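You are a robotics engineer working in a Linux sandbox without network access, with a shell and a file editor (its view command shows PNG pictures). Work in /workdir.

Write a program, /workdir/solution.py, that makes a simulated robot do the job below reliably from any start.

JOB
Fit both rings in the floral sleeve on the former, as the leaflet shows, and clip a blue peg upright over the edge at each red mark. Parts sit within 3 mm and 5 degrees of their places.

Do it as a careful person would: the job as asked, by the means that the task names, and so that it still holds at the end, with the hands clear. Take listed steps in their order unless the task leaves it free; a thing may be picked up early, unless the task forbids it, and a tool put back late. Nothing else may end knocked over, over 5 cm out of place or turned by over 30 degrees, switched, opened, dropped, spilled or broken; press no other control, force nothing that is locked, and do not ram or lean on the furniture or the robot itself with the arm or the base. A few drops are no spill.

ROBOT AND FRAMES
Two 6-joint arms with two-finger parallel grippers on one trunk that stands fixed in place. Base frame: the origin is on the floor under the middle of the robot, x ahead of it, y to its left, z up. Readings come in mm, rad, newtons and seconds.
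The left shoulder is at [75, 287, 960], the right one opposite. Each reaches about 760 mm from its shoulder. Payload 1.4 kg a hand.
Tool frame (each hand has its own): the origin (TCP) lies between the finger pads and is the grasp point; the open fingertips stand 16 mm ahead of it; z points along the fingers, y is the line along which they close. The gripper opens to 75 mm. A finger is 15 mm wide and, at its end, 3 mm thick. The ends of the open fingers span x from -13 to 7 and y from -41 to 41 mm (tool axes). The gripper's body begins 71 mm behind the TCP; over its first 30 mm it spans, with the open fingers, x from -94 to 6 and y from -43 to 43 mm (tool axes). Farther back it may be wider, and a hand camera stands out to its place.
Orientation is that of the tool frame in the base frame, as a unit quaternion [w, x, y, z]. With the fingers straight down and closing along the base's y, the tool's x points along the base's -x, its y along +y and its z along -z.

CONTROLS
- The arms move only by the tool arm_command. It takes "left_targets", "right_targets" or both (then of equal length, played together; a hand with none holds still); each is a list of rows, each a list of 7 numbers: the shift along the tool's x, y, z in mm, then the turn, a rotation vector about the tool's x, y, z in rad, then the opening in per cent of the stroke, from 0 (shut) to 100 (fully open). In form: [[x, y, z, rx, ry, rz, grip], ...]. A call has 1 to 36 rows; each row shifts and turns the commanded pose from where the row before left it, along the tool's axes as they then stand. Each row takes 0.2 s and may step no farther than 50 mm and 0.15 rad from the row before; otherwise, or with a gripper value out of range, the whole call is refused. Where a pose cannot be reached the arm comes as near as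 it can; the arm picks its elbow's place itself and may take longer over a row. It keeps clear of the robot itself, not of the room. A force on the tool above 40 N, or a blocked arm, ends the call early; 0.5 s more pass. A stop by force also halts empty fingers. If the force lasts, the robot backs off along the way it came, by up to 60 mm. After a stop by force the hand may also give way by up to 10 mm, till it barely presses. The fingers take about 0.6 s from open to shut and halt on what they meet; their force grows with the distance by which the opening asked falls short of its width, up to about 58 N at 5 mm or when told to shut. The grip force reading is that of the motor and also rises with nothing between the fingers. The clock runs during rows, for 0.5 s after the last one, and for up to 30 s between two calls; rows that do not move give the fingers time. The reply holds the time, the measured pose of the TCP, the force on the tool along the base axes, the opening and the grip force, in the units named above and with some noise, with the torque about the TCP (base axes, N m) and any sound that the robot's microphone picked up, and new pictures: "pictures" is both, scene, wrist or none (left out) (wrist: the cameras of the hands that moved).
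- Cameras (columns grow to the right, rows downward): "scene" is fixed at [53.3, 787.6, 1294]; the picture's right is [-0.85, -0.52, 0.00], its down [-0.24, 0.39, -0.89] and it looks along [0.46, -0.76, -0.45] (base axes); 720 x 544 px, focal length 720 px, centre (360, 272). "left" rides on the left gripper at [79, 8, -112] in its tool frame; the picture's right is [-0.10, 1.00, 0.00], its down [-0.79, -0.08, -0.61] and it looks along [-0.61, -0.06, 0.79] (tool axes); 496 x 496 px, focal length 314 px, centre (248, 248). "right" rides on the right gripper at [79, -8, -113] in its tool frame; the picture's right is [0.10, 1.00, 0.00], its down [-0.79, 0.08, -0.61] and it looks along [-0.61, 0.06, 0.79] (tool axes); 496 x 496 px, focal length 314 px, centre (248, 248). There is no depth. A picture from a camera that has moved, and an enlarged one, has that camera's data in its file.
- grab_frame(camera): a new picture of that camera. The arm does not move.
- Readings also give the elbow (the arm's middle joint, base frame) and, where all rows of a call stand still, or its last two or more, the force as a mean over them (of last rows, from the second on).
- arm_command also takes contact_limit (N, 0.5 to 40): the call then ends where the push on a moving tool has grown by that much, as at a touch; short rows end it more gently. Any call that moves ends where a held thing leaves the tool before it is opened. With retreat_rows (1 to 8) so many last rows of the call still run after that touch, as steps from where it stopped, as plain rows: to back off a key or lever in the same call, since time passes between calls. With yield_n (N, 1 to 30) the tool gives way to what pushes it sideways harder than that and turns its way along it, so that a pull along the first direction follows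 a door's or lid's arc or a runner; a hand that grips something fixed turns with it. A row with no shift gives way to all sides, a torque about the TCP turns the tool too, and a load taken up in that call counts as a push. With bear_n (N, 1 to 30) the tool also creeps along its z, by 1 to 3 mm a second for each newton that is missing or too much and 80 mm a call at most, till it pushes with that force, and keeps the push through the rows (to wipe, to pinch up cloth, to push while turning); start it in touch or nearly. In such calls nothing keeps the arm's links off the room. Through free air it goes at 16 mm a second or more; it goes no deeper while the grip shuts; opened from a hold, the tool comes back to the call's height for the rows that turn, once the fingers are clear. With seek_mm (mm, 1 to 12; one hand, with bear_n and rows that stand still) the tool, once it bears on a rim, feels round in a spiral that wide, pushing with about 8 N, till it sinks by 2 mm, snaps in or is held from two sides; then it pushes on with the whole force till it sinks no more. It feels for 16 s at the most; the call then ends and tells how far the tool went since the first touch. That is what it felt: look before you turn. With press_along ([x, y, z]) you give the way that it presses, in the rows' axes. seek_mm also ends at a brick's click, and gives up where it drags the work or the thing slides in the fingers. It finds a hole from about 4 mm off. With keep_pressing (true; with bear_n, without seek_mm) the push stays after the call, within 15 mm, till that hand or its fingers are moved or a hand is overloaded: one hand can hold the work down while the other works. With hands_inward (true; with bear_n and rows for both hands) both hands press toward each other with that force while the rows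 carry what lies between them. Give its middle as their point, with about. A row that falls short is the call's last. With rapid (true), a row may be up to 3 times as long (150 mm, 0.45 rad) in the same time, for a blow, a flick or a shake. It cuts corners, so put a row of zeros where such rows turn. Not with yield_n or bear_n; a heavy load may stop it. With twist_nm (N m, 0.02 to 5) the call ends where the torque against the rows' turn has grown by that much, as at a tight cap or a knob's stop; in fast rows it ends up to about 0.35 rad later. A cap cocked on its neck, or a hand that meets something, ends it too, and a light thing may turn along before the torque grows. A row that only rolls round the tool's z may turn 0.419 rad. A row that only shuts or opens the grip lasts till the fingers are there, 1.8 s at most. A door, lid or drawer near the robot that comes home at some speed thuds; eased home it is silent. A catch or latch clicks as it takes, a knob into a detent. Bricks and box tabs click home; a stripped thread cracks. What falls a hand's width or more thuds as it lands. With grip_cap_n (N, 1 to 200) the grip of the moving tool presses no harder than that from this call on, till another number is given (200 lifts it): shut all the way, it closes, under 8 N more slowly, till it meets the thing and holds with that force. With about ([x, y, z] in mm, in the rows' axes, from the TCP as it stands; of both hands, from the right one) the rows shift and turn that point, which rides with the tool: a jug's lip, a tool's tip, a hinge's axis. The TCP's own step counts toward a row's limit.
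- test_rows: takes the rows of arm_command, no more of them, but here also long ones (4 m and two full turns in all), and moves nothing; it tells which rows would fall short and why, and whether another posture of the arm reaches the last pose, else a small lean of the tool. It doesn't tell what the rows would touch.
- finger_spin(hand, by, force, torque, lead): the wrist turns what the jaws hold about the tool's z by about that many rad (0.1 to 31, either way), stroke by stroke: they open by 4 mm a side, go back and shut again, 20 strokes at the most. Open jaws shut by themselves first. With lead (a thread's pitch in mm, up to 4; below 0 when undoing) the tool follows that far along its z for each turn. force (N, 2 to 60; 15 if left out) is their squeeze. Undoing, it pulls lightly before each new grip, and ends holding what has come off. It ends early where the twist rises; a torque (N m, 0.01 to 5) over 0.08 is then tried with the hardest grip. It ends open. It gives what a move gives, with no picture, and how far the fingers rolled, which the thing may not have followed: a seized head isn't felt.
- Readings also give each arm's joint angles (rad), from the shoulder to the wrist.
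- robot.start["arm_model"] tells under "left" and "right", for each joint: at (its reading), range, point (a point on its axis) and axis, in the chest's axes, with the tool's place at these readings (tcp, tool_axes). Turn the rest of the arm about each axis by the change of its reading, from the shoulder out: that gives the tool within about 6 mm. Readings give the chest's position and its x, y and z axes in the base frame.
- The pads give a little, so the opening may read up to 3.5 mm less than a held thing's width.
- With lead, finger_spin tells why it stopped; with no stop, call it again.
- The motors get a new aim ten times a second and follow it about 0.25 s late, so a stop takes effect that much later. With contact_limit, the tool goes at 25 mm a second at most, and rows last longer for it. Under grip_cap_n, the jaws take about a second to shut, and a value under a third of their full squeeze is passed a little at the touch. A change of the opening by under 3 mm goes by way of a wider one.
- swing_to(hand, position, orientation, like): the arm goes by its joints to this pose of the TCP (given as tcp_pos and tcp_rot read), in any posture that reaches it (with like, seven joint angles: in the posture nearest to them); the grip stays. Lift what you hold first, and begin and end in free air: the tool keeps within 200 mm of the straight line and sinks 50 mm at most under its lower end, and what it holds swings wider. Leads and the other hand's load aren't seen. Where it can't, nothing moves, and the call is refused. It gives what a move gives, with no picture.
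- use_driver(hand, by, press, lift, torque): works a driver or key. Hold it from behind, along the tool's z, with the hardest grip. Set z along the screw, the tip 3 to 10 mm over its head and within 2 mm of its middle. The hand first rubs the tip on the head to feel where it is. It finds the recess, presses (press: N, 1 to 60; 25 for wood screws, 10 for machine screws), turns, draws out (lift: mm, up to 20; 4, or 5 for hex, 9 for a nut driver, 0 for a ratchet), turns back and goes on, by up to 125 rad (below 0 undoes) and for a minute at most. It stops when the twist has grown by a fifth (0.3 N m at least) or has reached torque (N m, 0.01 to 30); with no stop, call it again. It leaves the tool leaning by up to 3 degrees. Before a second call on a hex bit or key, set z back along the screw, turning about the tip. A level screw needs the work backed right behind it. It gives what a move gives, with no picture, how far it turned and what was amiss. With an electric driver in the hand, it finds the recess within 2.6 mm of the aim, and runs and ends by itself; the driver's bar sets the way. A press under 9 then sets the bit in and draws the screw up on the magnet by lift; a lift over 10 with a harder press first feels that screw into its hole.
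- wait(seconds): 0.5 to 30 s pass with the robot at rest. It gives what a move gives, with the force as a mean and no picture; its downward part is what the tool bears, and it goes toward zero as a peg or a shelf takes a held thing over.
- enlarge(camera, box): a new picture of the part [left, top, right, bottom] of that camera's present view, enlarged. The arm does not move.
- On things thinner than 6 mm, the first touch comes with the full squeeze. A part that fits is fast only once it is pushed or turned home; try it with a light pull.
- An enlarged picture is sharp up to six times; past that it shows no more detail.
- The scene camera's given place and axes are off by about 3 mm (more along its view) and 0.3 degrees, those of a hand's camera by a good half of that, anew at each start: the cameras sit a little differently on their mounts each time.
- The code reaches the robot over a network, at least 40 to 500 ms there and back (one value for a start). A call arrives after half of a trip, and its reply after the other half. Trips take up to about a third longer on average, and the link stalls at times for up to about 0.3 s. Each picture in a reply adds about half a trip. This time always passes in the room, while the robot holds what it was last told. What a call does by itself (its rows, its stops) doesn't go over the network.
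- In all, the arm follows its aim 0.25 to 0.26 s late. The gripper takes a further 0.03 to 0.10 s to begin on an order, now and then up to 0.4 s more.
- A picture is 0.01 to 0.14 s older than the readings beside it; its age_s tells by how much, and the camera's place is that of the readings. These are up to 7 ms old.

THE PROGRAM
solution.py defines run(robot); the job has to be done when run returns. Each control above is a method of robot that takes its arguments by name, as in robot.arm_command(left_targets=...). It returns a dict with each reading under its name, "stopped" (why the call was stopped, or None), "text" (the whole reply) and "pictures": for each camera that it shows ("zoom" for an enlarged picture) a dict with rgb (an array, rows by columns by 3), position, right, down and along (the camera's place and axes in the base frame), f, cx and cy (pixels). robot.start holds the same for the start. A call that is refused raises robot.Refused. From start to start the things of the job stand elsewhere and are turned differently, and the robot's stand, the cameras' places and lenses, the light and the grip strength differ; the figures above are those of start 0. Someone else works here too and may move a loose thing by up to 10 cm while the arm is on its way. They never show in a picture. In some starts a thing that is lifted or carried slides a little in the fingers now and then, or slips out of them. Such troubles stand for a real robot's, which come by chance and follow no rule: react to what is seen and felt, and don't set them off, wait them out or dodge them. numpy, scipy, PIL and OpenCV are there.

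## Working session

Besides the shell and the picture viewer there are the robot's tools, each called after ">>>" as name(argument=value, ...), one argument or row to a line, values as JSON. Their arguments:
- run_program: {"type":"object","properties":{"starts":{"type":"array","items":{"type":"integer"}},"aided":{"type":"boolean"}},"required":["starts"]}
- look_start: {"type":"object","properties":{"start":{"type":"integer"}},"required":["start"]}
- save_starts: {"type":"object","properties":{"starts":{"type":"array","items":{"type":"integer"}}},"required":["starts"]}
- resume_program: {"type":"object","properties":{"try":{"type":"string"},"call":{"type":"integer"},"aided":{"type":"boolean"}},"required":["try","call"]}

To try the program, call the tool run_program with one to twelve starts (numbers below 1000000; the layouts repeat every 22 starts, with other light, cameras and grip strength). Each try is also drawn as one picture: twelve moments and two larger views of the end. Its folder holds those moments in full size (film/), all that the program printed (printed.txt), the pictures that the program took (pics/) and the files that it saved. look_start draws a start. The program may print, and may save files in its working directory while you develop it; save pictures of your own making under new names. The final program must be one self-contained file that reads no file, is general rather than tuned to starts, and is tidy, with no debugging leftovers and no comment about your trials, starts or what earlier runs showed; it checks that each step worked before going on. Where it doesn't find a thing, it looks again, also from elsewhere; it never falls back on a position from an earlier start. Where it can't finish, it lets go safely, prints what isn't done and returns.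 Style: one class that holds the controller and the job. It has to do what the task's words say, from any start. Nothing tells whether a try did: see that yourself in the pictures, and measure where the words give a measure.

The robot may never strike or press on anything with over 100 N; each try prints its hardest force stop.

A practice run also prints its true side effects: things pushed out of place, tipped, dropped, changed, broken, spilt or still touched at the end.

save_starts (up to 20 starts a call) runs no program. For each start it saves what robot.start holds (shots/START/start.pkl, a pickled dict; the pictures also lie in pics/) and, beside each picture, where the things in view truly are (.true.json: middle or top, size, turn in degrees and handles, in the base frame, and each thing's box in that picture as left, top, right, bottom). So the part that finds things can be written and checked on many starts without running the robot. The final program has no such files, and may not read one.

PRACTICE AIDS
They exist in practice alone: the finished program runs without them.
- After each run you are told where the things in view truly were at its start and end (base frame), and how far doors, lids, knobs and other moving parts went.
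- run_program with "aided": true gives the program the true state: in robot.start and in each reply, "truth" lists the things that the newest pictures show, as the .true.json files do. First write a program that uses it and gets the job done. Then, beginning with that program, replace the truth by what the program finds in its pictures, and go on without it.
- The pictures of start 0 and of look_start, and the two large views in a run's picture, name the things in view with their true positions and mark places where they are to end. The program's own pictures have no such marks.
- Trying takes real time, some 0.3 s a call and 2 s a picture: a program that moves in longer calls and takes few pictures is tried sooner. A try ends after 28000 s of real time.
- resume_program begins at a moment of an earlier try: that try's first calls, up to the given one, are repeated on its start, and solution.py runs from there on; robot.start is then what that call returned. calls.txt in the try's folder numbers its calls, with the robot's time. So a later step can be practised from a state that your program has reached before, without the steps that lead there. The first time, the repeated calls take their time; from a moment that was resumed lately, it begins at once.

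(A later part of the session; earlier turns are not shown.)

View /workdir/m0.png

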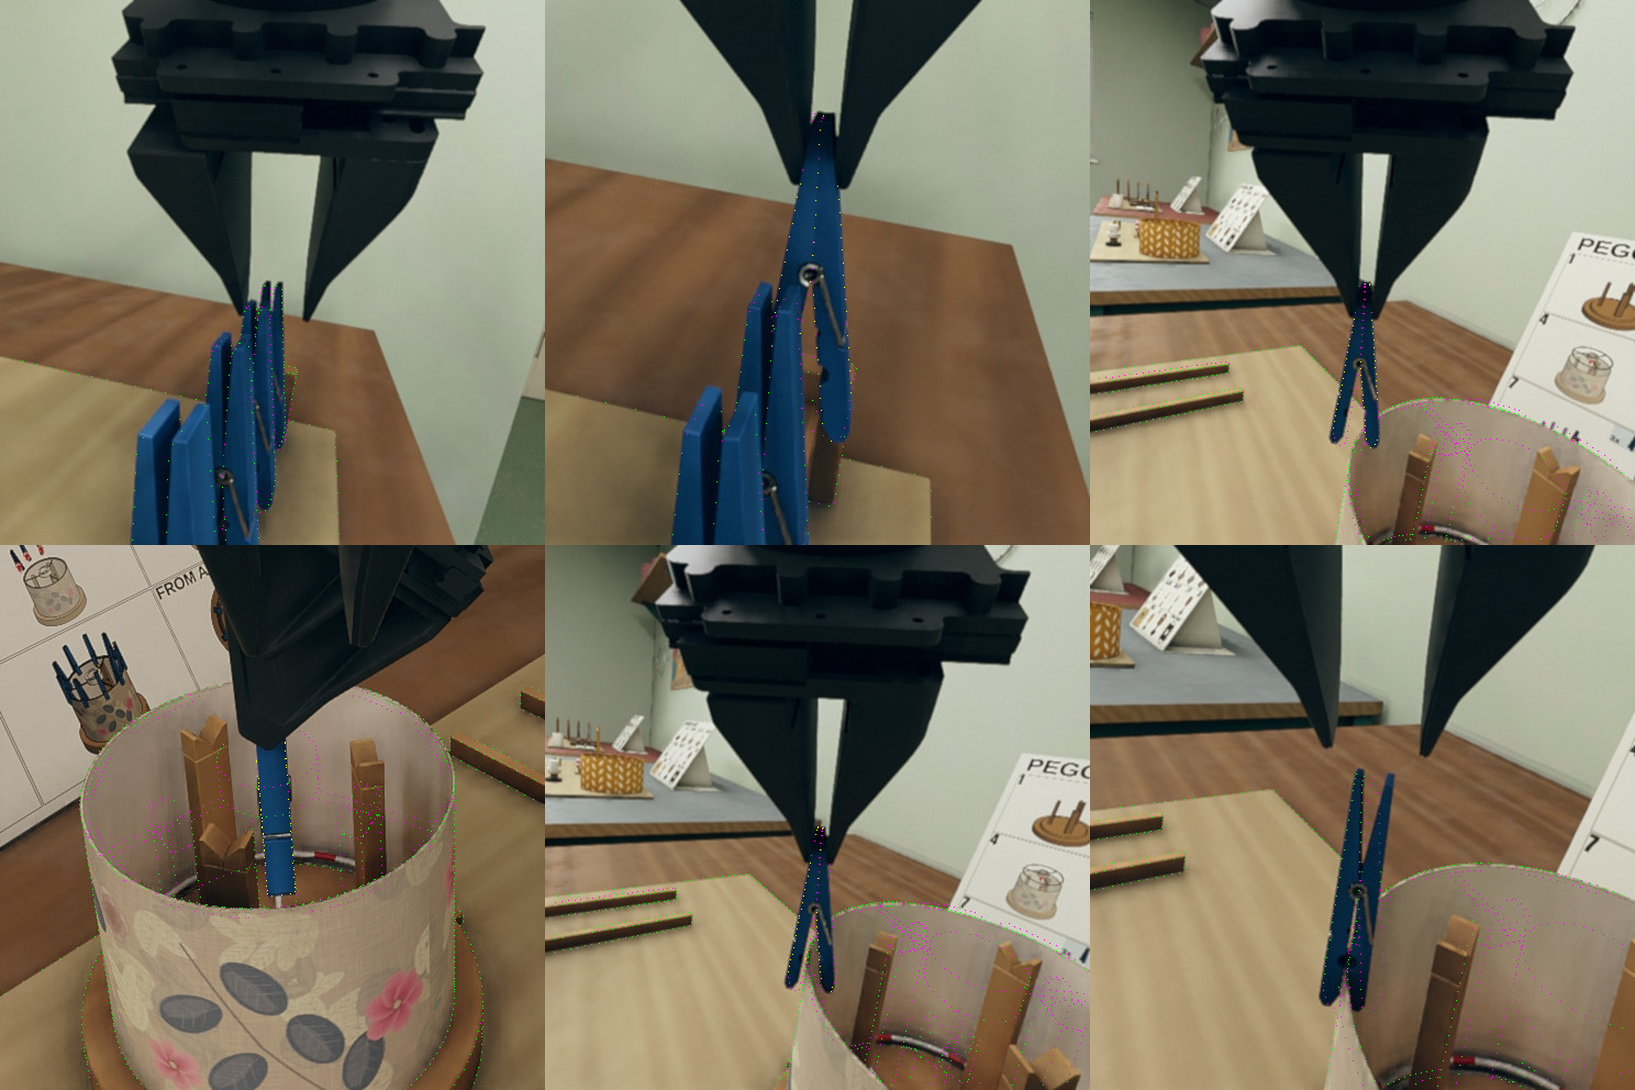

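```bash
cd /workdir && ls && wc -l *.py && cat vis.py
```

```text
arm.py
base.py
build.py
core.py
couple.py
dbg.py
dev.py
em.py
exp1.py
exp2.py
exp3.py
exp4.py
fing.py
fing2.py
fing3.py
fing4.py
fm.pkl
fm.py
fm2.py
fr.py
geo.py
j.py
job.py
kin.py
kit.py
leaf.py
lib.py
log.txt
m0.png
m1.png
m1.py
m2.py
m3.py
m4.py
m5.py
mont.py
montf.py
old
pegm.py
pegs.py
pics
plot.py
reach.py
reach2.py
reach3.py
runs
shots
solution.py
start0
summ.py
sv.py
turnreach.py
vis.py
    66 arm.py
    35 base.py
    10 build.py
   381 core.py
    49 couple.py
    16 dbg.py
    55 dev.py
    23 em.py
    40 exp1.py
    24 exp2.py
    24 exp3.py
    31 exp4.py
    17 fing.py
    15 fing2.py
    19 fing3.py
    36 fing4.py
    39 fm.py
    43 fm2.py
    16 fr.py
    67 geo.py
    10 j.py
   288 job.py
    40 kin.py
   126 kit.py
    20 leaf.py
    20 lib.py
     4 m1.py
    17 m2.py
    56 m3.py
    11 m4.py
    42 m5.py
    10 mont.py
    10 montf.py
    30 pegm.py
   171 pegs.py
    14 plot.py
    28 reach.py
    17 reach2.py
    23 reach3.py
  1610 solution.py
    13 summ.py
    19 sv.py
    44 turnreach.py
   474 vis.py
  4103 total
from types import SimpleNamespace as Rec

import cv2
import numpy as np
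from scipy.linalg import block_diag
from scipy.spatial import ConvexHull
from scipy.spatial.transform import Rotation

DEG = np.pi / 180
X, Y, Z = np.eye(3)


# ---------------------------------------------------------------- poses (4 x 4 matrices)

def unit(v):
    return v / np.maximum(np.linalg.norm(v, axis=-1, keepdims=True), 1e-9)


def turn(vector):
    """Rotation matrix of a rotation vector."""
    x, y, z = vector
    angle = np.sqrt(x * x + y * y + z * z)
    if angle < 1e-9:
        return np.eye(3)
    k = np.array([[0, -z, y], [z, 0, -x], [-y, x, 0]]) / angle
    return np.eye(3) + np.sin(angle) * k + (1 - np.cos(angle)) * k @ k


def rotvec(matrix):
    return Rotation.from_matrix(matrix).as_rotvec()


def pose(position=(0, 0, 0), axes=None, yaw=0.0):
    out = np.eye(4)
    out[:3, :3] = turn(Z * yaw) if axes is None else axes
    out[:3, 3] = position
    return out


def inv(p):
    return pose(-p[:3, :3].T @ p[:3, 3], p[:3, :3].T)


def apply(p, points):
    return np.asarray(points, float) @ p[:3, :3].T + p[:3, 3]


def nudge(p, step):
    """The pose shifted by step[:3] and turned by step[3:] about its origin, in the outer axes."""
    return pose(p[:3, 3] + step[:3], turn(step[3:]) @ p[:3, :3])


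def offset(a, b):
    """The step that nudges pose b onto pose a."""
    return np.r_[a[:3, 3] - b[:3, 3], rotvec(a[:3, :3] @ b[:3, :3].T)]


def about(point, vector):
    """The motion that turns by a rotation vector about a point."""
    return pose(point) @ pose(axes=turn(vector)) @ pose(-np.asarray(point))


def raised(p, height):
    return pose(Z * height) @ p


def lean_of(p):
    return np.arccos(np.clip(p[2, 2], -1, 1))


def spoke(angle):
    return np.stack([np.cos(angle), np.sin(angle), np.zeros_like(angle)], -1)


def yaw_of(p):
    return bearing(p[:, 0])


def bearing(v):
    return np.arctan2(v[1], v[0])


def wrap(angle, period=2 * np.pi):
    return (angle + period / 2) % period - period / 2


def spread(shift, turn_deg):
    """Sizes of a step's six parts: mm for the shift, degrees for the turn."""
    return np.r_[np.broadcast_to(shift, 3), np.broadcast_to(turn_deg, 3) * DEG]


def doubt(shift, turn_deg):
    """Covariance of a pose with these standard deviations."""
    return np.diag(spread(shift, turn_deg) ** 2)


def carry(lever):
    """Turns a step about one point into the same step about the point that lies that far from it."""
    out = np.eye(6)
    out[:3, 3:] = np.cross(lever, np.eye(3))
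    return out


# ---------------------------------------------------------------- solids and their edges

ANY, WHITE, BLUE, RED, DARK = range(5)


def hull(corners, tint=ANY, pitch=4.0, drawn=True, creases=True):
    """A convex solid, with points along its edges."""
    corners = np.asarray(corners, float)
    shape = ConvexHull(corners)
    normals = shape.equations[:, :3]
    rows = []
    for a, simplex in enumerate(shape.simplices if drawn else []):
        for k, b in enumerate(shape.neighbors[a]):
            if a < b and normals[a] @ normals[b] < 0.9999:
                p, q = corners[np.delete(simplex, k)]
                length = np.linalg.norm(q - p)
                count = int(round(length / pitch)) if length > 4 else int(length > 2.4)
                rows += [np.r_[p + (q - p) * (i + 0.5) / count, (q - p) / length, normals[a], normals[b]]
                         for i in range(count)]
    return Rec(kind='hull', planes=np.unique(shape.equations.round(6), axis=0), tint=tint,
               edges=np.reshape(rows, (-1, 12)), creases=creases, bounds=corners)


def block(centre, size, place=None, **options):
    corners = np.array([[x, y, z] for x in (-.5, .5) for y in (-.5, .5) for z in (-.5, .5)]) * size + centre
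    return hull(corners if place is None else apply(place, corners), **options)


def drum(low, high, radius, top_radius=None, hollow=False, tint=ANY, pitch=4.0):
    """An upright cylinder, cone or thin tube."""
    return Rec(kind='drum', low=low, high=high, radius=radius, top_radius=top_radius or radius,
               hollow=hollow, tint=tint, pitch=pitch,
               bounds=np.array([[*(radius * way[:2]), z] for way in (X, Y, -X, -Y) for z in (low, high)]))


def wire(points, tangents, tint=WHITE):
    return Rec(kind='wire', points=points, tangents=tangents, tint=tint, bounds=points)


def paint(points, tangents, tint=RED):
    """Ends of painted bands on a wire; the tangents point out of the paint."""
    return Rec(kind='paint', points=points, tangents=tangents, tint=tint, bounds=points)


def contour(start, end, outward, tint, pitch=1.5):
    """A straight piece of outline that is always seen from the same side."""
    start, end = np.asarray(start, float), np.asarray(end, float)
    share = np.linspace(0.1, 0.9, int(np.linalg.norm(end - start) / pitch) + 1)[:, None]
    return Rec(kind='contour', tint=tint, bounds=np.array([start, end]),
               edges=np.c_[start + share * (end - start), 0 * share + unit(end - start), 0 * share + outward])


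def outline(solid, eye):
    """Rows of point, tangent and outward direction (zero on a crease) of the edges that face the eye."""
    if solid.kind == 'contour':
        return solid.edges
    if solid.kind == 'hull':
        e = solid.edges
        sight = unit(eye - e[:, :3])
        a, b = (sight * e[:, 6:9]).sum(1), (sight * e[:, 9:]).sum(1)
        rim = np.minimum(a, b) < 0.05
        out = np.cross(e[:, 3:6], sight)
        out *= (np.sign((out * (e[:, 6:9] + e[:, 9:])).sum(1)) * rim)[:, None]
        sharp = ((e[:, 6:9] * e[:, 9:]).sum(1) < 0.8) & solid.creases
        return np.c_[e[:, :6], out][(np.maximum(a, b) > 0.05) & (rim | sharp)]
    if solid.kind in ('wire', 'paint'):
        p, t = solid.points, solid.tangents
        sight = unit(eye - p)
        across = unit(np.cross(t, sight))
        if solid.kind == 'paint':
            return np.c_[p, across, t][np.abs((t * sight).sum(1)) < 0.85]
        return np.r_[np.c_[p + WIRE * across, t, across], np.c_[p - WIRE * across, t, -across]]
    angles = np.linspace(0, 2 * np.pi, int(2 * np.pi * solid.radius / solid.pitch), endpoint=False)
    out, along = spoke(angles), spoke(angles + np.pi / 2)
    rows = [np.c_[out * r + Z * z, along, 0 * out] for r, z in
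            ((solid.radius, solid.low), (solid.top_radius, solid.high))]
    if solid.radius == solid.top_radius and np.hypot(*eye[:2]) > solid.radius:
        heights = np.arange(solid.low + 2, solid.high - 1, solid.pitch)[:, None]
        for side in (-1, 1):
            d = spoke(np.arctan2(eye[1], eye[0]) + side * np.arccos(solid.radius / np.hypot(*eye[:2])))
            rows.append(np.c_[d * solid.radius + heights * Z, 0 * heights + Z, 0 * heights + d])
    return np.concatenate(rows)


def blocks(solid, eye, points):
    """Which of the points the solid hides from the eye."""
    ray = points - eye
    end = 1 - 0.8 / np.linalg.norm(ray, axis=1)
    if solid.kind == 'hull':
        height = solid.planes[:, :3] @ eye + solid.planes[:, 3] + 0.15
        rate = ray @ solid.planes[:, :3].T
        cut = -height / np.where(np.abs(rate) < 1e-9, 1e-9, rate)
        enter = np.where(rate <= -1e-9, cut, 0).max(1).clip(0)
        return enter < np.minimum(np.where(rate > -1e-9, cut, 1).min(1), end)
    if solid.kind != 'drum':
        return np.zeros(len(points), bool)
    radius = min(solid.radius, solid.top_radius) - 0.3
    a, b = (ray[:, :2] ** 2).sum(1) + 1e-9, ray[:, :2] @ eye[:2]
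    square = b * b - a * (eye[:2] @ eye[:2] - radius ** 2)
    cuts = (np.sqrt(square.clip(0))[:, None] * [-1, 1] - b[:, None]) / a[:, None]
    if solid.hollow:
        z = eye[2] + cuts * ray[:, 2:]
        hit = (z > solid.low + 0.3) & (z < solid.high - 0.3) & (cuts > 0) & (cuts < end[:, None] - 0.01)
        return (square > 0) & hit.any(1)
    ends = np.sort((np.array([solid.low + 0.2, solid.high - 0.2]) - eye[2]) / (ray[:, 2:] + 1e-9), axis=1)
    enter, leave = np.maximum(cuts[:, 0], ends[:, 0]).clip(0), np.minimum(cuts[:, 1], ends[:, 1])
    return (square > 0) & (enter < np.minimum(leave, end))


WIRE = 1.5


# ---------------------------------------------------------------- pictures

def make_view(picture):
    """A picture with its camera's pose and the channels in which edges are sought."""
    axes = Rotation.from_matrix(np.column_stack([picture[k] for k in ('right', 'down', 'along')])).as_matrix()
    rgb = np.asarray(picture['rgb'])
    r, g, b = np.log(cv2.GaussianBlur(rgb.astype(np.float32), (0, 0), 0.7) + 20).transpose(2, 0, 1)
    channels = np.dstack([(r + g + b) / 3, 3 * (r - g), 1.5 * (g - b)])
    return Rec(rgb=rgb, channels=channels, pose=pose(picture['position'], axes), f=float(picture['f']),
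               centre=np.array([picture['cx'], picture['cy']], float) - 0.5, size=np.array(rgb.shape[1::-1]), maps={})


# Each tint's signal, as a mix of the channels: it is higher inside the thing than beside it.
SIGNAL = np.array([[0, 0, 0], [0.8, -0.15, -0.4], [0, -0.25, -0.5], [0, 0.3, 0], [-0.6, 0, 0]])


def blue_patches(view):
    """The pixels of the blue patches in a picture, largest first."""
    blue = (view.channels[..., 1] / 3 + view.channels[..., 2] / 1.5 < -0.4) & (view.channels[..., 2] < -0.15)
    labels = cv2.connectedComponents(cv2.dilate(blue.astype(np.uint8), np.ones((25, 25))))[1] * blue
    sizes = np.bincount(labels[blue])
    return [np.argwhere(labels == k)[:, ::-1] for k in np.argsort(-sizes)[:4] if sizes[k] > 60]


def cast(view, camera, pixels, height):
    """Where the pixels' rays reach that height."""
    rays = np.c_[(pixels - view.centre) / view.f, np.ones(len(pixels))] @ camera[:3, :3].T
    return camera[:3, 3] + rays * (height - camera[2, 3]) / np.minimum(rays[:, 2:], -1e-3)


def project(view, camera, points):
    local = apply(inv(camera), points)
    return view.centre + view.f * local[..., :2] / local[..., 2:].clip(1e-3)


def thing(solids, place, unsure=0.0, slack=0.0):
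    """A rigid set of solids with its pose, that pose's covariance and what is added to it between two looks."""
    points = np.concatenate([s.bounds for s in solids])
    middle = (points.min(0) + points.max(0)) / 2
    return Rec(solids=solids, pose=place, doubt=np.zeros((6, 6)) + unsure, slack=slack, middle=middle,
               radius=np.linalg.norm(points - middle, axis=1).max() + 2, seen=0, share=0.0)


def moved(item, place, unsure=None):
    return Rec(**{**vars(item), 'pose': place, 'doubt': item.doubt if unsure is None else unsure})


def reframed(item, frame):
    """The thing, given in that frame, in the frame's outer axes."""
    both = block_diag(frame[:3, :3], frame[:3, :3])
    return moved(item, frame @ item.pose, both @ item.doubt @ both.T)


def gap(item, points):
    """The least distance from the points to the thing, roughly; below zero inside it."""
    local = apply(inv(item.pose), points)
    least = np.linalg.norm(local - item.middle, axis=1).min() - item.radius
    if least > 40:
        return least
    gaps = []
    for s in item.solids:
        if s.kind == 'hull':
            gaps.append((local @ s.planes[:, :3].T + s.planes[:, 3]).max(1).min())
        elif s.kind == 'drum':
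            out = np.hypot(local[:, 0], local[:, 1]) - s.radius
            gaps.append(np.max([np.abs(out) if s.hollow else out, s.low - local[:, 2], local[:, 2] - s.high], 0).min())
        elif s.kind == 'wire':
            gaps.append(np.linalg.norm(local[:, None] - s.points, axis=2).min() - WIRE)
    return min(gaps)


def in_view(view, camera, item, margin=0.0):
    local = apply(inv(camera) @ item.pose, item.middle)
    low, high = -view.centre / view.f, (view.size - view.centre) / view.f
    outside = np.r_[(low * local[2] - local[:2]) / np.hypot(1, low), (local[:2] - high * local[2]) / np.hypot(1, high)]
    return outside.max() < item.radius + margin


def visible_edges(view, camera, things, screens):
    """The things' edge points in sight: place, pixel, normal in the picture, tint and owner."""
    eye = camera[:3, 3]
    rows = [np.zeros((0, 11))]
    for index, item in enumerate(things):
        local_eye, axes = apply(inv(item.pose), eye), item.pose[:3, :3].T
        for solid in item.solids:
            e = outline(solid, local_eye)
            rows.append(np.c_[apply(item.pose, e[:, :3]), e[:, 3:6] @ axes, e[:, 6:] @ axes,
                              np.tile([solid.tint, index], (len(e), 1))])
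    e = np.concatenate(rows)
    pixel = project(view, camera, e[:, :3])
    e = e[((pixel > 3) & (pixel < view.size - 4)).all(1) & ((e[:, :3] - eye) @ camera[:3, 2] > 25)]
    for item in list(screens) + list(things):
        back = inv(item.pose)
        local_eye, local = apply(back, eye), apply(back, e[:, :3])
        near = np.flatnonzero(np.linalg.norm(np.cross(unit(local - local_eye), item.middle - local_eye), axis=1)
                              < item.radius)
        if len(near):
            e = np.delete(e, near[np.any([blocks(s, local_eye, local[near]) for s in item.solids], 0)], 0)
    pixel = project(view, camera, e[:, :3])
    along = unit(project(view, camera, e[:, :3] + 0.1 * e[:, 3:6]) - pixel)
    normal = along[:, ::-1] * [1, -1]
    side = np.sign(((project(view, camera, e[:, :3] + 0.1 * e[:, 6:9]) - pixel) * normal).sum(1))
    normal *= np.where(side < 0, -1, 1)[:, None]
    return Rec(point=e[:, :3], pixel=pixel, normal=normal, tint=(e[:, 9] * (side != 0)).astype(int),
               owner=e[:, 10].astype(int))


def pixel_rates(view, camera, edges, things):
    """How the pixels move with a step of the camera (first six columns) and of each thing."""
    local = apply(inv(camera), edges.point)
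    by_point = np.zeros((len(local), 2, 3))
    by_point[:, 0, 0] = by_point[:, 1, 1] = 1
    by_point[:, :, 2] = -local[:, :2] / local[:, 2:]
    by_point = by_point @ camera[:3, :3].T * (view.f / local[:, 2])[:, None, None]

    def rates(origin):
        return np.concatenate([by_point, np.cross((edges.point - origin)[:, None], by_point)], 2)

    return np.concatenate([-rates(camera[:3, 3])] + [rates(item.pose[:3, 3]) * (edges.owner == i)[:, None, None]
                                                     for i, item in enumerate(things)], 2)


def edge_strength(slope, tint):
    """Strength of an edge from the channels' slope along the outward normal."""
    signed = -(slope * SIGNAL[tint]).sum(-1)
    return np.where(tint == ANY, np.sqrt((slope ** 2).sum(-1)), signed.clip(0))


def edge_candidates(view, edges, reach, count=4):
    """The strongest edges along each normal: their distances in pixels, and their weights."""
    steps = np.arange(-reach - 1, reach + 1.01, 0.5)
    along = edges.normal[:, ::-1] * [1, -1]
    profile = 0
    for side in (-1.2, 0, 1.2):
        grid = (edges.pixel + side * along)[:, None] + steps[:, None] * edges.normal[:, None]
        profile = profile + cv2.remap(view.channels, grid.astype(np.float32), None, cv2.INTER_LINEAR,
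                                      borderMode=cv2.BORDER_REPLICATE) / 3
    strength = edge_strength(profile[:, 2:] - profile[:, :-2], edges.tint[:, None])
    before, here, after = strength[:, :-2], strength[:, 1:-1], strength[:, 2:]
    peaks = np.where((here > before) & (here >= after) & (here > 0.012), here, 0)
    where = steps[2:-2] + 0.25 * (after - before) / np.maximum(2 * here - before - after, 1e-6)
    best = np.argsort(-peaks, axis=1)[:, :count]
    peaks = np.take_along_axis(peaks, best, 1)
    return np.take_along_axis(where, best, 1).clip(-reach, reach), peaks / (peaks + 0.06)


def response_map(view, shrink, tint):
    """For each of 16 normal directions, a coarse map of how strong an edge of that tint lies nearby."""
    if (shrink, tint) not in view.maps:
        channels = cv2.resize(view.channels, None, fx=2 / shrink, fy=2 / shrink, interpolation=cv2.INTER_AREA)
        du, dv = (cv2.Sobel(channels, cv2.CV_32F, *order) / 8 for order in ((1, 0), (0, 1)))
        if tint == ANY:
            uu, uv, vv = (du * du).sum(2), (du * dv).sum(2), (dv * dv).sum(2)
            strength, angle = np.sqrt(uu + vv), np.arctan2(2 * uv, uu - vv) / 2
        else:
            u, v = -du @ SIGNAL[tint].astype(np.float32), -dv @ SIGNAL[tint].astype(np.float32)
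            strength, angle = np.hypot(u, v), np.arctan2(v, u)
        strength = strength ** 2 / (strength ** 2 + (0.03 if tint == ANY else 0.06) ** 2)
        maps = []
        for k in range(16):
            match = np.cos(angle - np.float32(k * np.pi / 8))
            match = np.square(np.square(np.square(match if tint == ANY else match.clip(0))))
            near = cv2.dilate(strength * match, np.ones((3, 3)))
            near = cv2.resize(near - 0.7 * cv2.blur(near, (15, 15)), None, fx=0.5, fy=0.5, interpolation=cv2.INTER_AREA)
            maps.append(np.pad(cv2.GaussianBlur(near, (0, 0), 0.7), 1))
        view.maps[shrink, tint] = np.array(maps)
    return view.maps[shrink, tint]


def coarse_steps(view, edges, rates, keep=4):
    """Searches a grid of steps (in standard deviations) for those that lay the edges on the picture's."""
    chosen = np.linspace(0, len(rates) - 1, min(len(rates), 300)).astype(int)
    flat = rates[chosen].reshape(-1, rates.shape[2])
    _, sizes, ways = np.linalg.svd(flat / np.sqrt(len(chosen)), full_matrices=False)
    sizes, ways = sizes[:6].clip(1e-6), ways[:6]
    bins = np.round(np.arctan2(edges.normal[chosen, 1], edges.normal[chosen, 0]) / (np.pi / 8)).astype(int) % 16
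    tints, which = np.unique(edges.tint[chosen], return_inverse=True)
    steps, span = np.zeros((1, ways.shape[1])), 2.6 * sizes
    for shrink in (8, 4, 2):
        pitch = 0.9 * shrink
        if shrink > 2 and np.prod(2 * np.round(span / (pitch / 2)) + 1) * len(steps) < 6000:
            continue
        maps = np.array([response_map(view, shrink, tint) for tint in tints])
        counts = np.round(span / pitch)
        while np.prod(2 * counts + 1) * len(steps) > 30000:
            counts[np.flatnonzero(counts)[-1]] -= 1
        grid = np.stack(np.meshgrid(*[np.arange(-n, n + 1) for n in counts]), -1).reshape(-1, len(counts))
        steps = (steps[:, None] + grid * pitch / sizes @ ways).reshape(-1, steps.shape[1])
        scores = []
        for part in np.array_split(steps, len(steps) // 2000 + 1):
            at = (edges.pixel[chosen] + (part @ flat.T).reshape(len(part), -1, 2) + 0.5) / shrink + 1
            u, v = at[..., 0].astype(int).clip(0, maps.shape[3] - 1), at[..., 1].astype(int).clip(0, maps.shape[2] - 1)
            scores.append(maps[which, bins, v, u].mean(1) - 0.003 * (part ** 2).sum(1))
        scores = np.concatenate(scores)
        best = []
        for _ in range(keep if shrink == 2 else 4 * keep):
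            best.append(steps[scores.argmax()])
            scores[np.linalg.norm((steps - best[-1]) @ ways.T * sizes, axis=1) < 1.5 * pitch] = -9
        steps, span = np.array(best), np.minimum(2.6 * sizes, 0.6 * pitch)
    return np.unique(steps, axis=0)


def fit(view, camera, things, screens=()):
    """Lays the things' edges on the picture, moving the camera and the things as far as their doubts allow.

    Screens only hide; those in camera.screens ride with the camera. Returns the camera and the things as
    found, each thing with the number of its edge points in sight and the share of them that lies on an edge.
    """
    present = [i for i, item in enumerate(things) if in_view(view, camera.pose, item, 30)]
    bodies = [camera] + [things[i] for i in present]
    roots = [vectors * np.sqrt(values.clip(0)) for values, vectors in (np.linalg.eigh(b.doubt) for b in bodies)]
    scale = block_diag(*[root[:, np.abs(root).max(0) > 1e-5] for root in roots])

    def placed(step):
        return [moved(b, nudge(b.pose, m)) for b, m in zip(bodies, (scale @ step).reshape(-1, 6))]

    def linearise(step):
        eye, *items = placed(step)
        hiding = [moved(s, eye.pose @ s.pose) for s in camera.screens] + list(screens)
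        edges = visible_edges(view, eye.pose, items, hiding)
        return edges, pixel_rates(view, eye.pose, edges, items) @ scale

    def refine(step, reaches):
        out = Rec(step=step, score=-1.0, system=np.eye(len(step)), edges=None)
        for reach in reaches:
            edges, rates = linearise(step)
            if len(rates) < 8:
                break
            rates = np.einsum('ni,nij->nj', edges.normal, rates)
            where, weight = edge_candidates(view, edges, reach)
            change = np.zeros_like(step)
            for width in np.geomspace(reach / 2, max(reach / 6, 0.55), 8):
                miss = where - (rates @ change)[:, None]
                belief = weight * np.exp(-0.5 * (miss / width) ** 2)
                belief /= belief.sum(1, keepdims=True) + 0.12
                system = rates.T @ (rates * belief.sum(1)[:, None]) / (2 * width) ** 2 + np.eye(len(step))
                change = np.linalg.solve(system, rates.T @ (belief * where).sum(1) / (2 * width) ** 2 - step)
            step = step + change
            edges.hit = (weight * (np.abs(where - (rates @ change)[:, None]) < 1.3)).max(1) > 0.2
            out = Rec(step=step, score=(belief.sum() - 0.25 * step @ step) / len(belief), system=system, edges=edges)
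        return out

    starts = [np.zeros(scale.shape[1])]
    first, first_rates = linearise(starts[0])
    if len(first_rates) >= 8 and np.percentile(np.sqrt((first_rates ** 2).sum((1, 2))), 90) > 3:
        starts += list(coarse_steps(view, first, first_rates))
    best = refine(max((refine(step, (6.0, 3.0)) for step in starts), key=lambda r: r.score).step, (3.0, 2.0))
    doubts = scale @ np.linalg.inv(best.system) @ scale.T
    found = placed(best.step)
    result = [moved(item, item.pose) for item in things]
    for item in result:
        item.seen, item.share = 0, 0.0
    for k, body in enumerate(found):
        body.doubt = doubts[6 * k:6 * k + 6, 6 * k:6 * k + 6]
        if k:
            hits = [] if best.edges is None else best.edges.hit[best.edges.owner == k - 1]
            body.seen, body.share = len(hits), np.sum(hits) / max(len(hits), 1)
            result[present[k - 1]] = body
    return Rec(camera=found[0], things=result, score=best.score, edges=best.edges)
```

```bash
cd /workdir && cat arm.py kit.py
```

```text
from vis import *

JOINTS = [0, 1, 3, 4, 5, 6]


def tool_axes(heading, tilt, roll=0.0):
    """Fingers leaning by tilt from straight down toward heading, closing level when roll is zero."""
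    return turn(Z * heading) @ turn(Y * (np.pi - tilt)) @ turn(Z * roll)


def make_chain(start, hand):
    model = start['arm_model'][hand]
    chest = pose(start['chest position'], Rotation.from_matrix(np.array(start['chest axes']).T).as_matrix())
    tool = pose(model['tcp'], Rotation.from_matrix(np.array(model['tool_axes']).T).as_matrix())
    chain = Rec(at=np.array(model['at'])[JOINTS], limits=np.array(model['range'])[JOINTS], tool=chest @ tool,
                points=apply(chest, np.array(model['point'])[JOINTS]),
                axes=unit(np.array(model['axis'])[JOINTS]) @ chest[:3, :3].T)
    return chain


def forward(chain, q):
    """The tool's pose and its Jacobian at these joint angles."""
    moved, points, axes = np.eye(4), [], []
    for point, axis, angle in zip(chain.points, chain.axes, q - chain.at):
        points.append(moved[:3, :3] @ point + moved[:3, 3])
        axes.append(moved[:3, :3] @ axis)
        spin = turn(axis * angle)
        moved = moved @ pose(point - spin @ point, spin)
    tool = moved @ chain.tool
    return tool, np.r_[np.cross(axes, tool[:3, 3] - np.array(points)).T, np.transpose(axes)]


def arm_shape(chain, tool, lengths=None):
    """Joint angles, up to each joint's sign and zero, that put the tool there, and the reach to spare."""
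    wrist = apply(tool, chain.wrist)
    heading = np.arctan2(*(wrist - chain.points[0])[1::-1])
    out, side = spoke(heading), spoke(heading + np.pi / 2)
    z = tool[:3, 2]
    pitch, swing = np.arctan2(z[2], z @ out), np.arcsin(np.clip(z @ side, -1, 1))
    hinge = np.cos(pitch) * Z - np.sin(pitch) * out
    roll = np.arctan2(tool[:3, 1] @ hinge, -tool[:3, 0] @ hinge)
    upper, fore, link, shoulder = chain.lengths
    x = (wrist - chain.points[0]) @ out - shoulder - link * np.cos(pitch)
    y = wrist[2] - chain.points[1][2] - link * np.sin(pitch)
    span = np.hypot(x, y)
    rise = np.arctan2(y, x) + np.arccos(np.clip((upper ** 2 + span ** 2 - fore ** 2) / (2 * upper * span), -1, 1))
    fall = np.arctan2(y - upper * np.sin(rise), x - upper * np.cos(rise))
    return np.array([heading, rise, fall - rise, wrap(pitch - fall), swing, roll]), upper + fore - span


def calibrate_chain(chain):
    p, a = chain.points, chain.axes
    wrist = p[4] + a[4] * ((p[5] - p[4]) @ a[4])
    chain.wrist = apply(inv(chain.tool), wrist)
    chain.lengths = [np.linalg.norm(v) for v in (p[2] - p[1], p[3] - p[2], wrist - p[3], (p[1] - p[0])[:2])]
    shape = arm_shape(chain, chain.tool)[0]
    chain.signs = np.sign(arm_shape(chain, forward(chain, chain.at + 0.02)[0])[0] - shape)
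    chain.zero = chain.at - chain.signs * shape
    return chain


def inverse(chain, tool):
    """Joint angles for the pose, the reach to spare (mm) and the least room to a joint limit (rad)."""
    shape, spare = arm_shape(chain, tool)
    q = chain.zero + chain.signs * shape
    return q, spare, np.minimum(q - chain.limits[:, 0], chain.limits[:, 1] - q).min()
from arm import *
from itertools import product

# ---------------------------------------------------------------- the kit
# The board's frame lies on its top face, in the middle of the former's nest. Lengths are in mm.

RING = 71.5                      # radius of both rings, to the middle of the wire
SLEEVE, SLEEVE_HEIGHT = 75.0, 110.0
LEDGE, STEP_TOP, POST_TOP = 22.0, 30.0, 135.2
RIM = LEDGE + SLEEVE_HEIGHT
HUB, HUB_TOP = 20.0, 12.5
MARKS = (20 + 40 * np.arange(9)) * DEG
PLAIN_REST, SPOKED_REST = np.array([-105, 345, 15.5]), np.array([-5, -240, 15.5])
PEG_SLOTS = [np.array([-175.2, -136.0 - 31 * k, 57.0]) for k in range(9)]
PEG_JAW, PEG_HANDLE = 40.0, 33.0               # from the pivot to either end
PEG_ON_RAIL, PEG_OPEN = 9.7 * DEG, 14.5 * DEG  # angles between its halves
PEG_GRIP, PEG_RISE = 19.0, 25.0                # from the pivot up to the pinch, and down to the clipped edge
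SEAT = 130.4                                   # height of the spoked ring's wire in the notches
BASE = 88.0                                    # radius of the former's base
CORNER = np.array([6.5, 0, 16.0])              # the lowest point of leaning fingers, in the tool's frame


def board_solids():
    solids = [block([-55, 0, -6], [320, 860, 12], pitch=10), block([-177.3, -260, 16], [4.2, 300, 32], pitch=8)]
    solids += [block([94, 0, 3], [10, 39.6, 6], pose(yaw=k * np.pi / 2)) for k in range(4)]
    for side in (-1, 1):
        solids += [block([x, y + 35 * side, 6.8], [159.6, 7.8, 13.6], pitch=6) for x, y, _ in (PLAIN_REST, SPOKED_REST)]
        solids.append(block([-177.8, -260 + 154 * side, 20], [19.6, 7.6, 40], pitch=3))
    return solids


def former_solids(posts=True):
    solids = [drum(0, LEDGE - 1.2, 87.9), drum(LEDGE, STEP_TOP, 69, 66.2)]
    for k in range(3 * posts):
        place = pose(yaw=k * 120 * DEG)
        solids.append(block([42, 0, 76.5], [9.4, 17.5, 93], place))
        for side in (-1, 1):
            horn = [(0, 123), (0, 128), (7.1, POST_TOP), (8.75, POST_TOP), (8.75, 123)]
            solids.append(hull(apply(place, [[x, side * y, z] for y, z in horn for x in (37.3, 46.7)]), pitch=3))
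    return solids


def ring_solids(spoked):
    """A ring about the middle of its wire; the spoked one has a hub and red marks."""
    angles = np.arange(0, 360, 2.5) * DEG
    if not spoked:
        return [wire(RING * spoke(angles), spoke(angles + np.pi / 2))]
    angles = angles[np.abs(wrap(angles - MARKS[0], 40 * DEG)) > 5.5 * DEG]
    solids = [wire(RING * spoke(angles), spoke(angles + np.pi / 2)), drum(-1.5, HUB_TOP, HUB, pitch=3)]
    for side in (-1, 1):
        solids.append(paint(RING * spoke(MARKS + side * 4.3 * DEG), side * spoke(MARKS + np.pi / 2)))
    radii = np.arange(23, 69, 3.0)[:, None]
    solids += [wire(radii * way, 0 * radii + way) for way in spoke(np.arange(3) * 120 * DEG)]
    return solids


def sleeve_solids():
    """The sleeve about the middle of its lower edge."""
    return [drum(0, SLEEVE_HEIGHT, SLEEVE - 0.2, hollow=True, pitch=3)]


def peg_solids(gape, pitch=3.0):
    """A peg about its pivot: z up along the line between its halves, x across them."""
    half = [(0, -PEG_JAW), (3.5, -PEG_JAW), (6.2, 7 - PEG_JAW), (6.2, PEG_HANDLE), (4.0, PEG_HANDLE), (0, 0)]
    corners = np.array([[x, y, z] for x, z in half for y in (-4.5, 4.5)]) @ turn(Y * -gape / 2).T
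    return [hull(corners * [side, 1, 1], BLUE, pitch, creases=False) for side in (-1, 1)]


def racked_peg(slot):
    return pose(PEG_SLOTS[slot], turn(Y * PEG_ON_RAIL / 2))


def hand_body(width):
    """The fingers, the gripper, the wrist and the camera as solids, in the tool's frame."""
    parts = [((-44, 0, -86), (100, 86, 30)), ((-44, 0, -170), (76, 76, 140)), ((40, 0, -118), (100, 38, 30))]
    solids = [block(middle, size, drawn=False) for middle, size in parts]
    tip = list(product((6.5, -10), (0, 4), (16,)))
    neck = list(product((6.5, -31), (0, 8), (-10,)))
    root = list(product((12, -66), (0, 22), (-58,))) + list(product((6,), (0, 22), (-71,)))
    for side in (-1, 1):
        for part in (tip + neck, neck + root):
            solids.append(hull((np.array(part) + Y * width / 2) * [1, side, 1], drawn=False))
    return solids


def hand_solids(width):
    """What a hand hides from a camera, in the tool's frame."""
    solids = [block([-42, 0, -82], [106, 130, 62], drawn=False), block([-44, 0, -200], [70, 70, 180], drawn=False)]
    tip = [(4.5, -1, 16.5), (-9, -1, 16.5), (4.5, 5.5, 16.5), (-9, 5.5, 16.5)]
    neck = [(6.5, -1, -10), (-31, -1, -10), (6.5, 8.5, -10), (-31, 8.5, -10)]
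    root = [(13, -1, -58), (-66, -1, -58), (13, 23, -58), (-66, 23, -58)]
    for side in (-1, 1):
        for part in (tip + neck, neck + root):
            solids.append(hull([[x, side * (width / 2 + y), z] for x, y, z in part], drawn=False))
    return solids


def finger_contours(width):
    """The fingers' outline as their own camera sees it, in the tool's frame."""
    pieces = [((-9.8, 0.6, 13.4), (-22.8, 0.85, -1.6), -Y), ((-22.8, 0.85, -1.6), (-45, 1.65, -31.8), -Y),
              ((3.2, 5.1, 13.4), (5.2, 7.1, -7.6), Y), ((6.2, 7.7, -13.6), (10.2, 17, -46.6), Y),
              ((3.2, -0.2, 14.9), (-8.8, 0.4, 14.9), Z - Y)]
    return [contour((a + Y * width / 2) * mirror, (b + Y * width / 2) * mirror, out * mirror, DARK)
            for a, b, out in pieces for mirror in ([1, 1, 1], [1, -1, 1])]


def hand_points(width):
    """Points on the fingers, the gripper's body, the wrist and the camera, in the tool's frame."""
    ribs = [((6.5, 0, 16), (6.5, 0, -10)), ((6.5, 4, 16), (6.5, 8, -10)), ((6.5, 8, -10), (12, 22, -58)),
            ((6.5, 0, -10), (12, 0, -58)), ((-10, 4, 16), (-66, 22, -58))]
    fingers = np.concatenate([np.linspace(a, b, 7) for a, b in ribs]) + Y * width / 2
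    body = list(product((-94, -60, -27, 6), (-43, -15, 15, 43), (-71, -101)))
    wrist = [(-44, 0, z) + 38 * spoke(k * np.pi / 4) for k in range(8) for z in (-135, -170, -205)]
    return np.r_[fingers, fingers * [1, -1, 1], body, wrist]


def pinch(point, heading, tilt):
    """The tool's pose with the fingers' lowest corner at the point."""
    return pose(point, tool_axes(heading, tilt)) @ pose(-CORNER)


def rim_pinch(radius, height, depth, heading, side, tilt):
    """A pinch across a round edge, that deep; side 1 has the edge's middle on the right, -1 on the left."""
    ahead = depth * (1 / np.tan(max(84 * DEG - tilt, 0.2)) - 1 / np.tan(max(tilt, 0.5))) / 2
    point = radius * spoke(heading + side * np.pi / 2) + ahead * spoke(heading) + Z * (height - depth)
    return pinch(point, heading, tilt)
```

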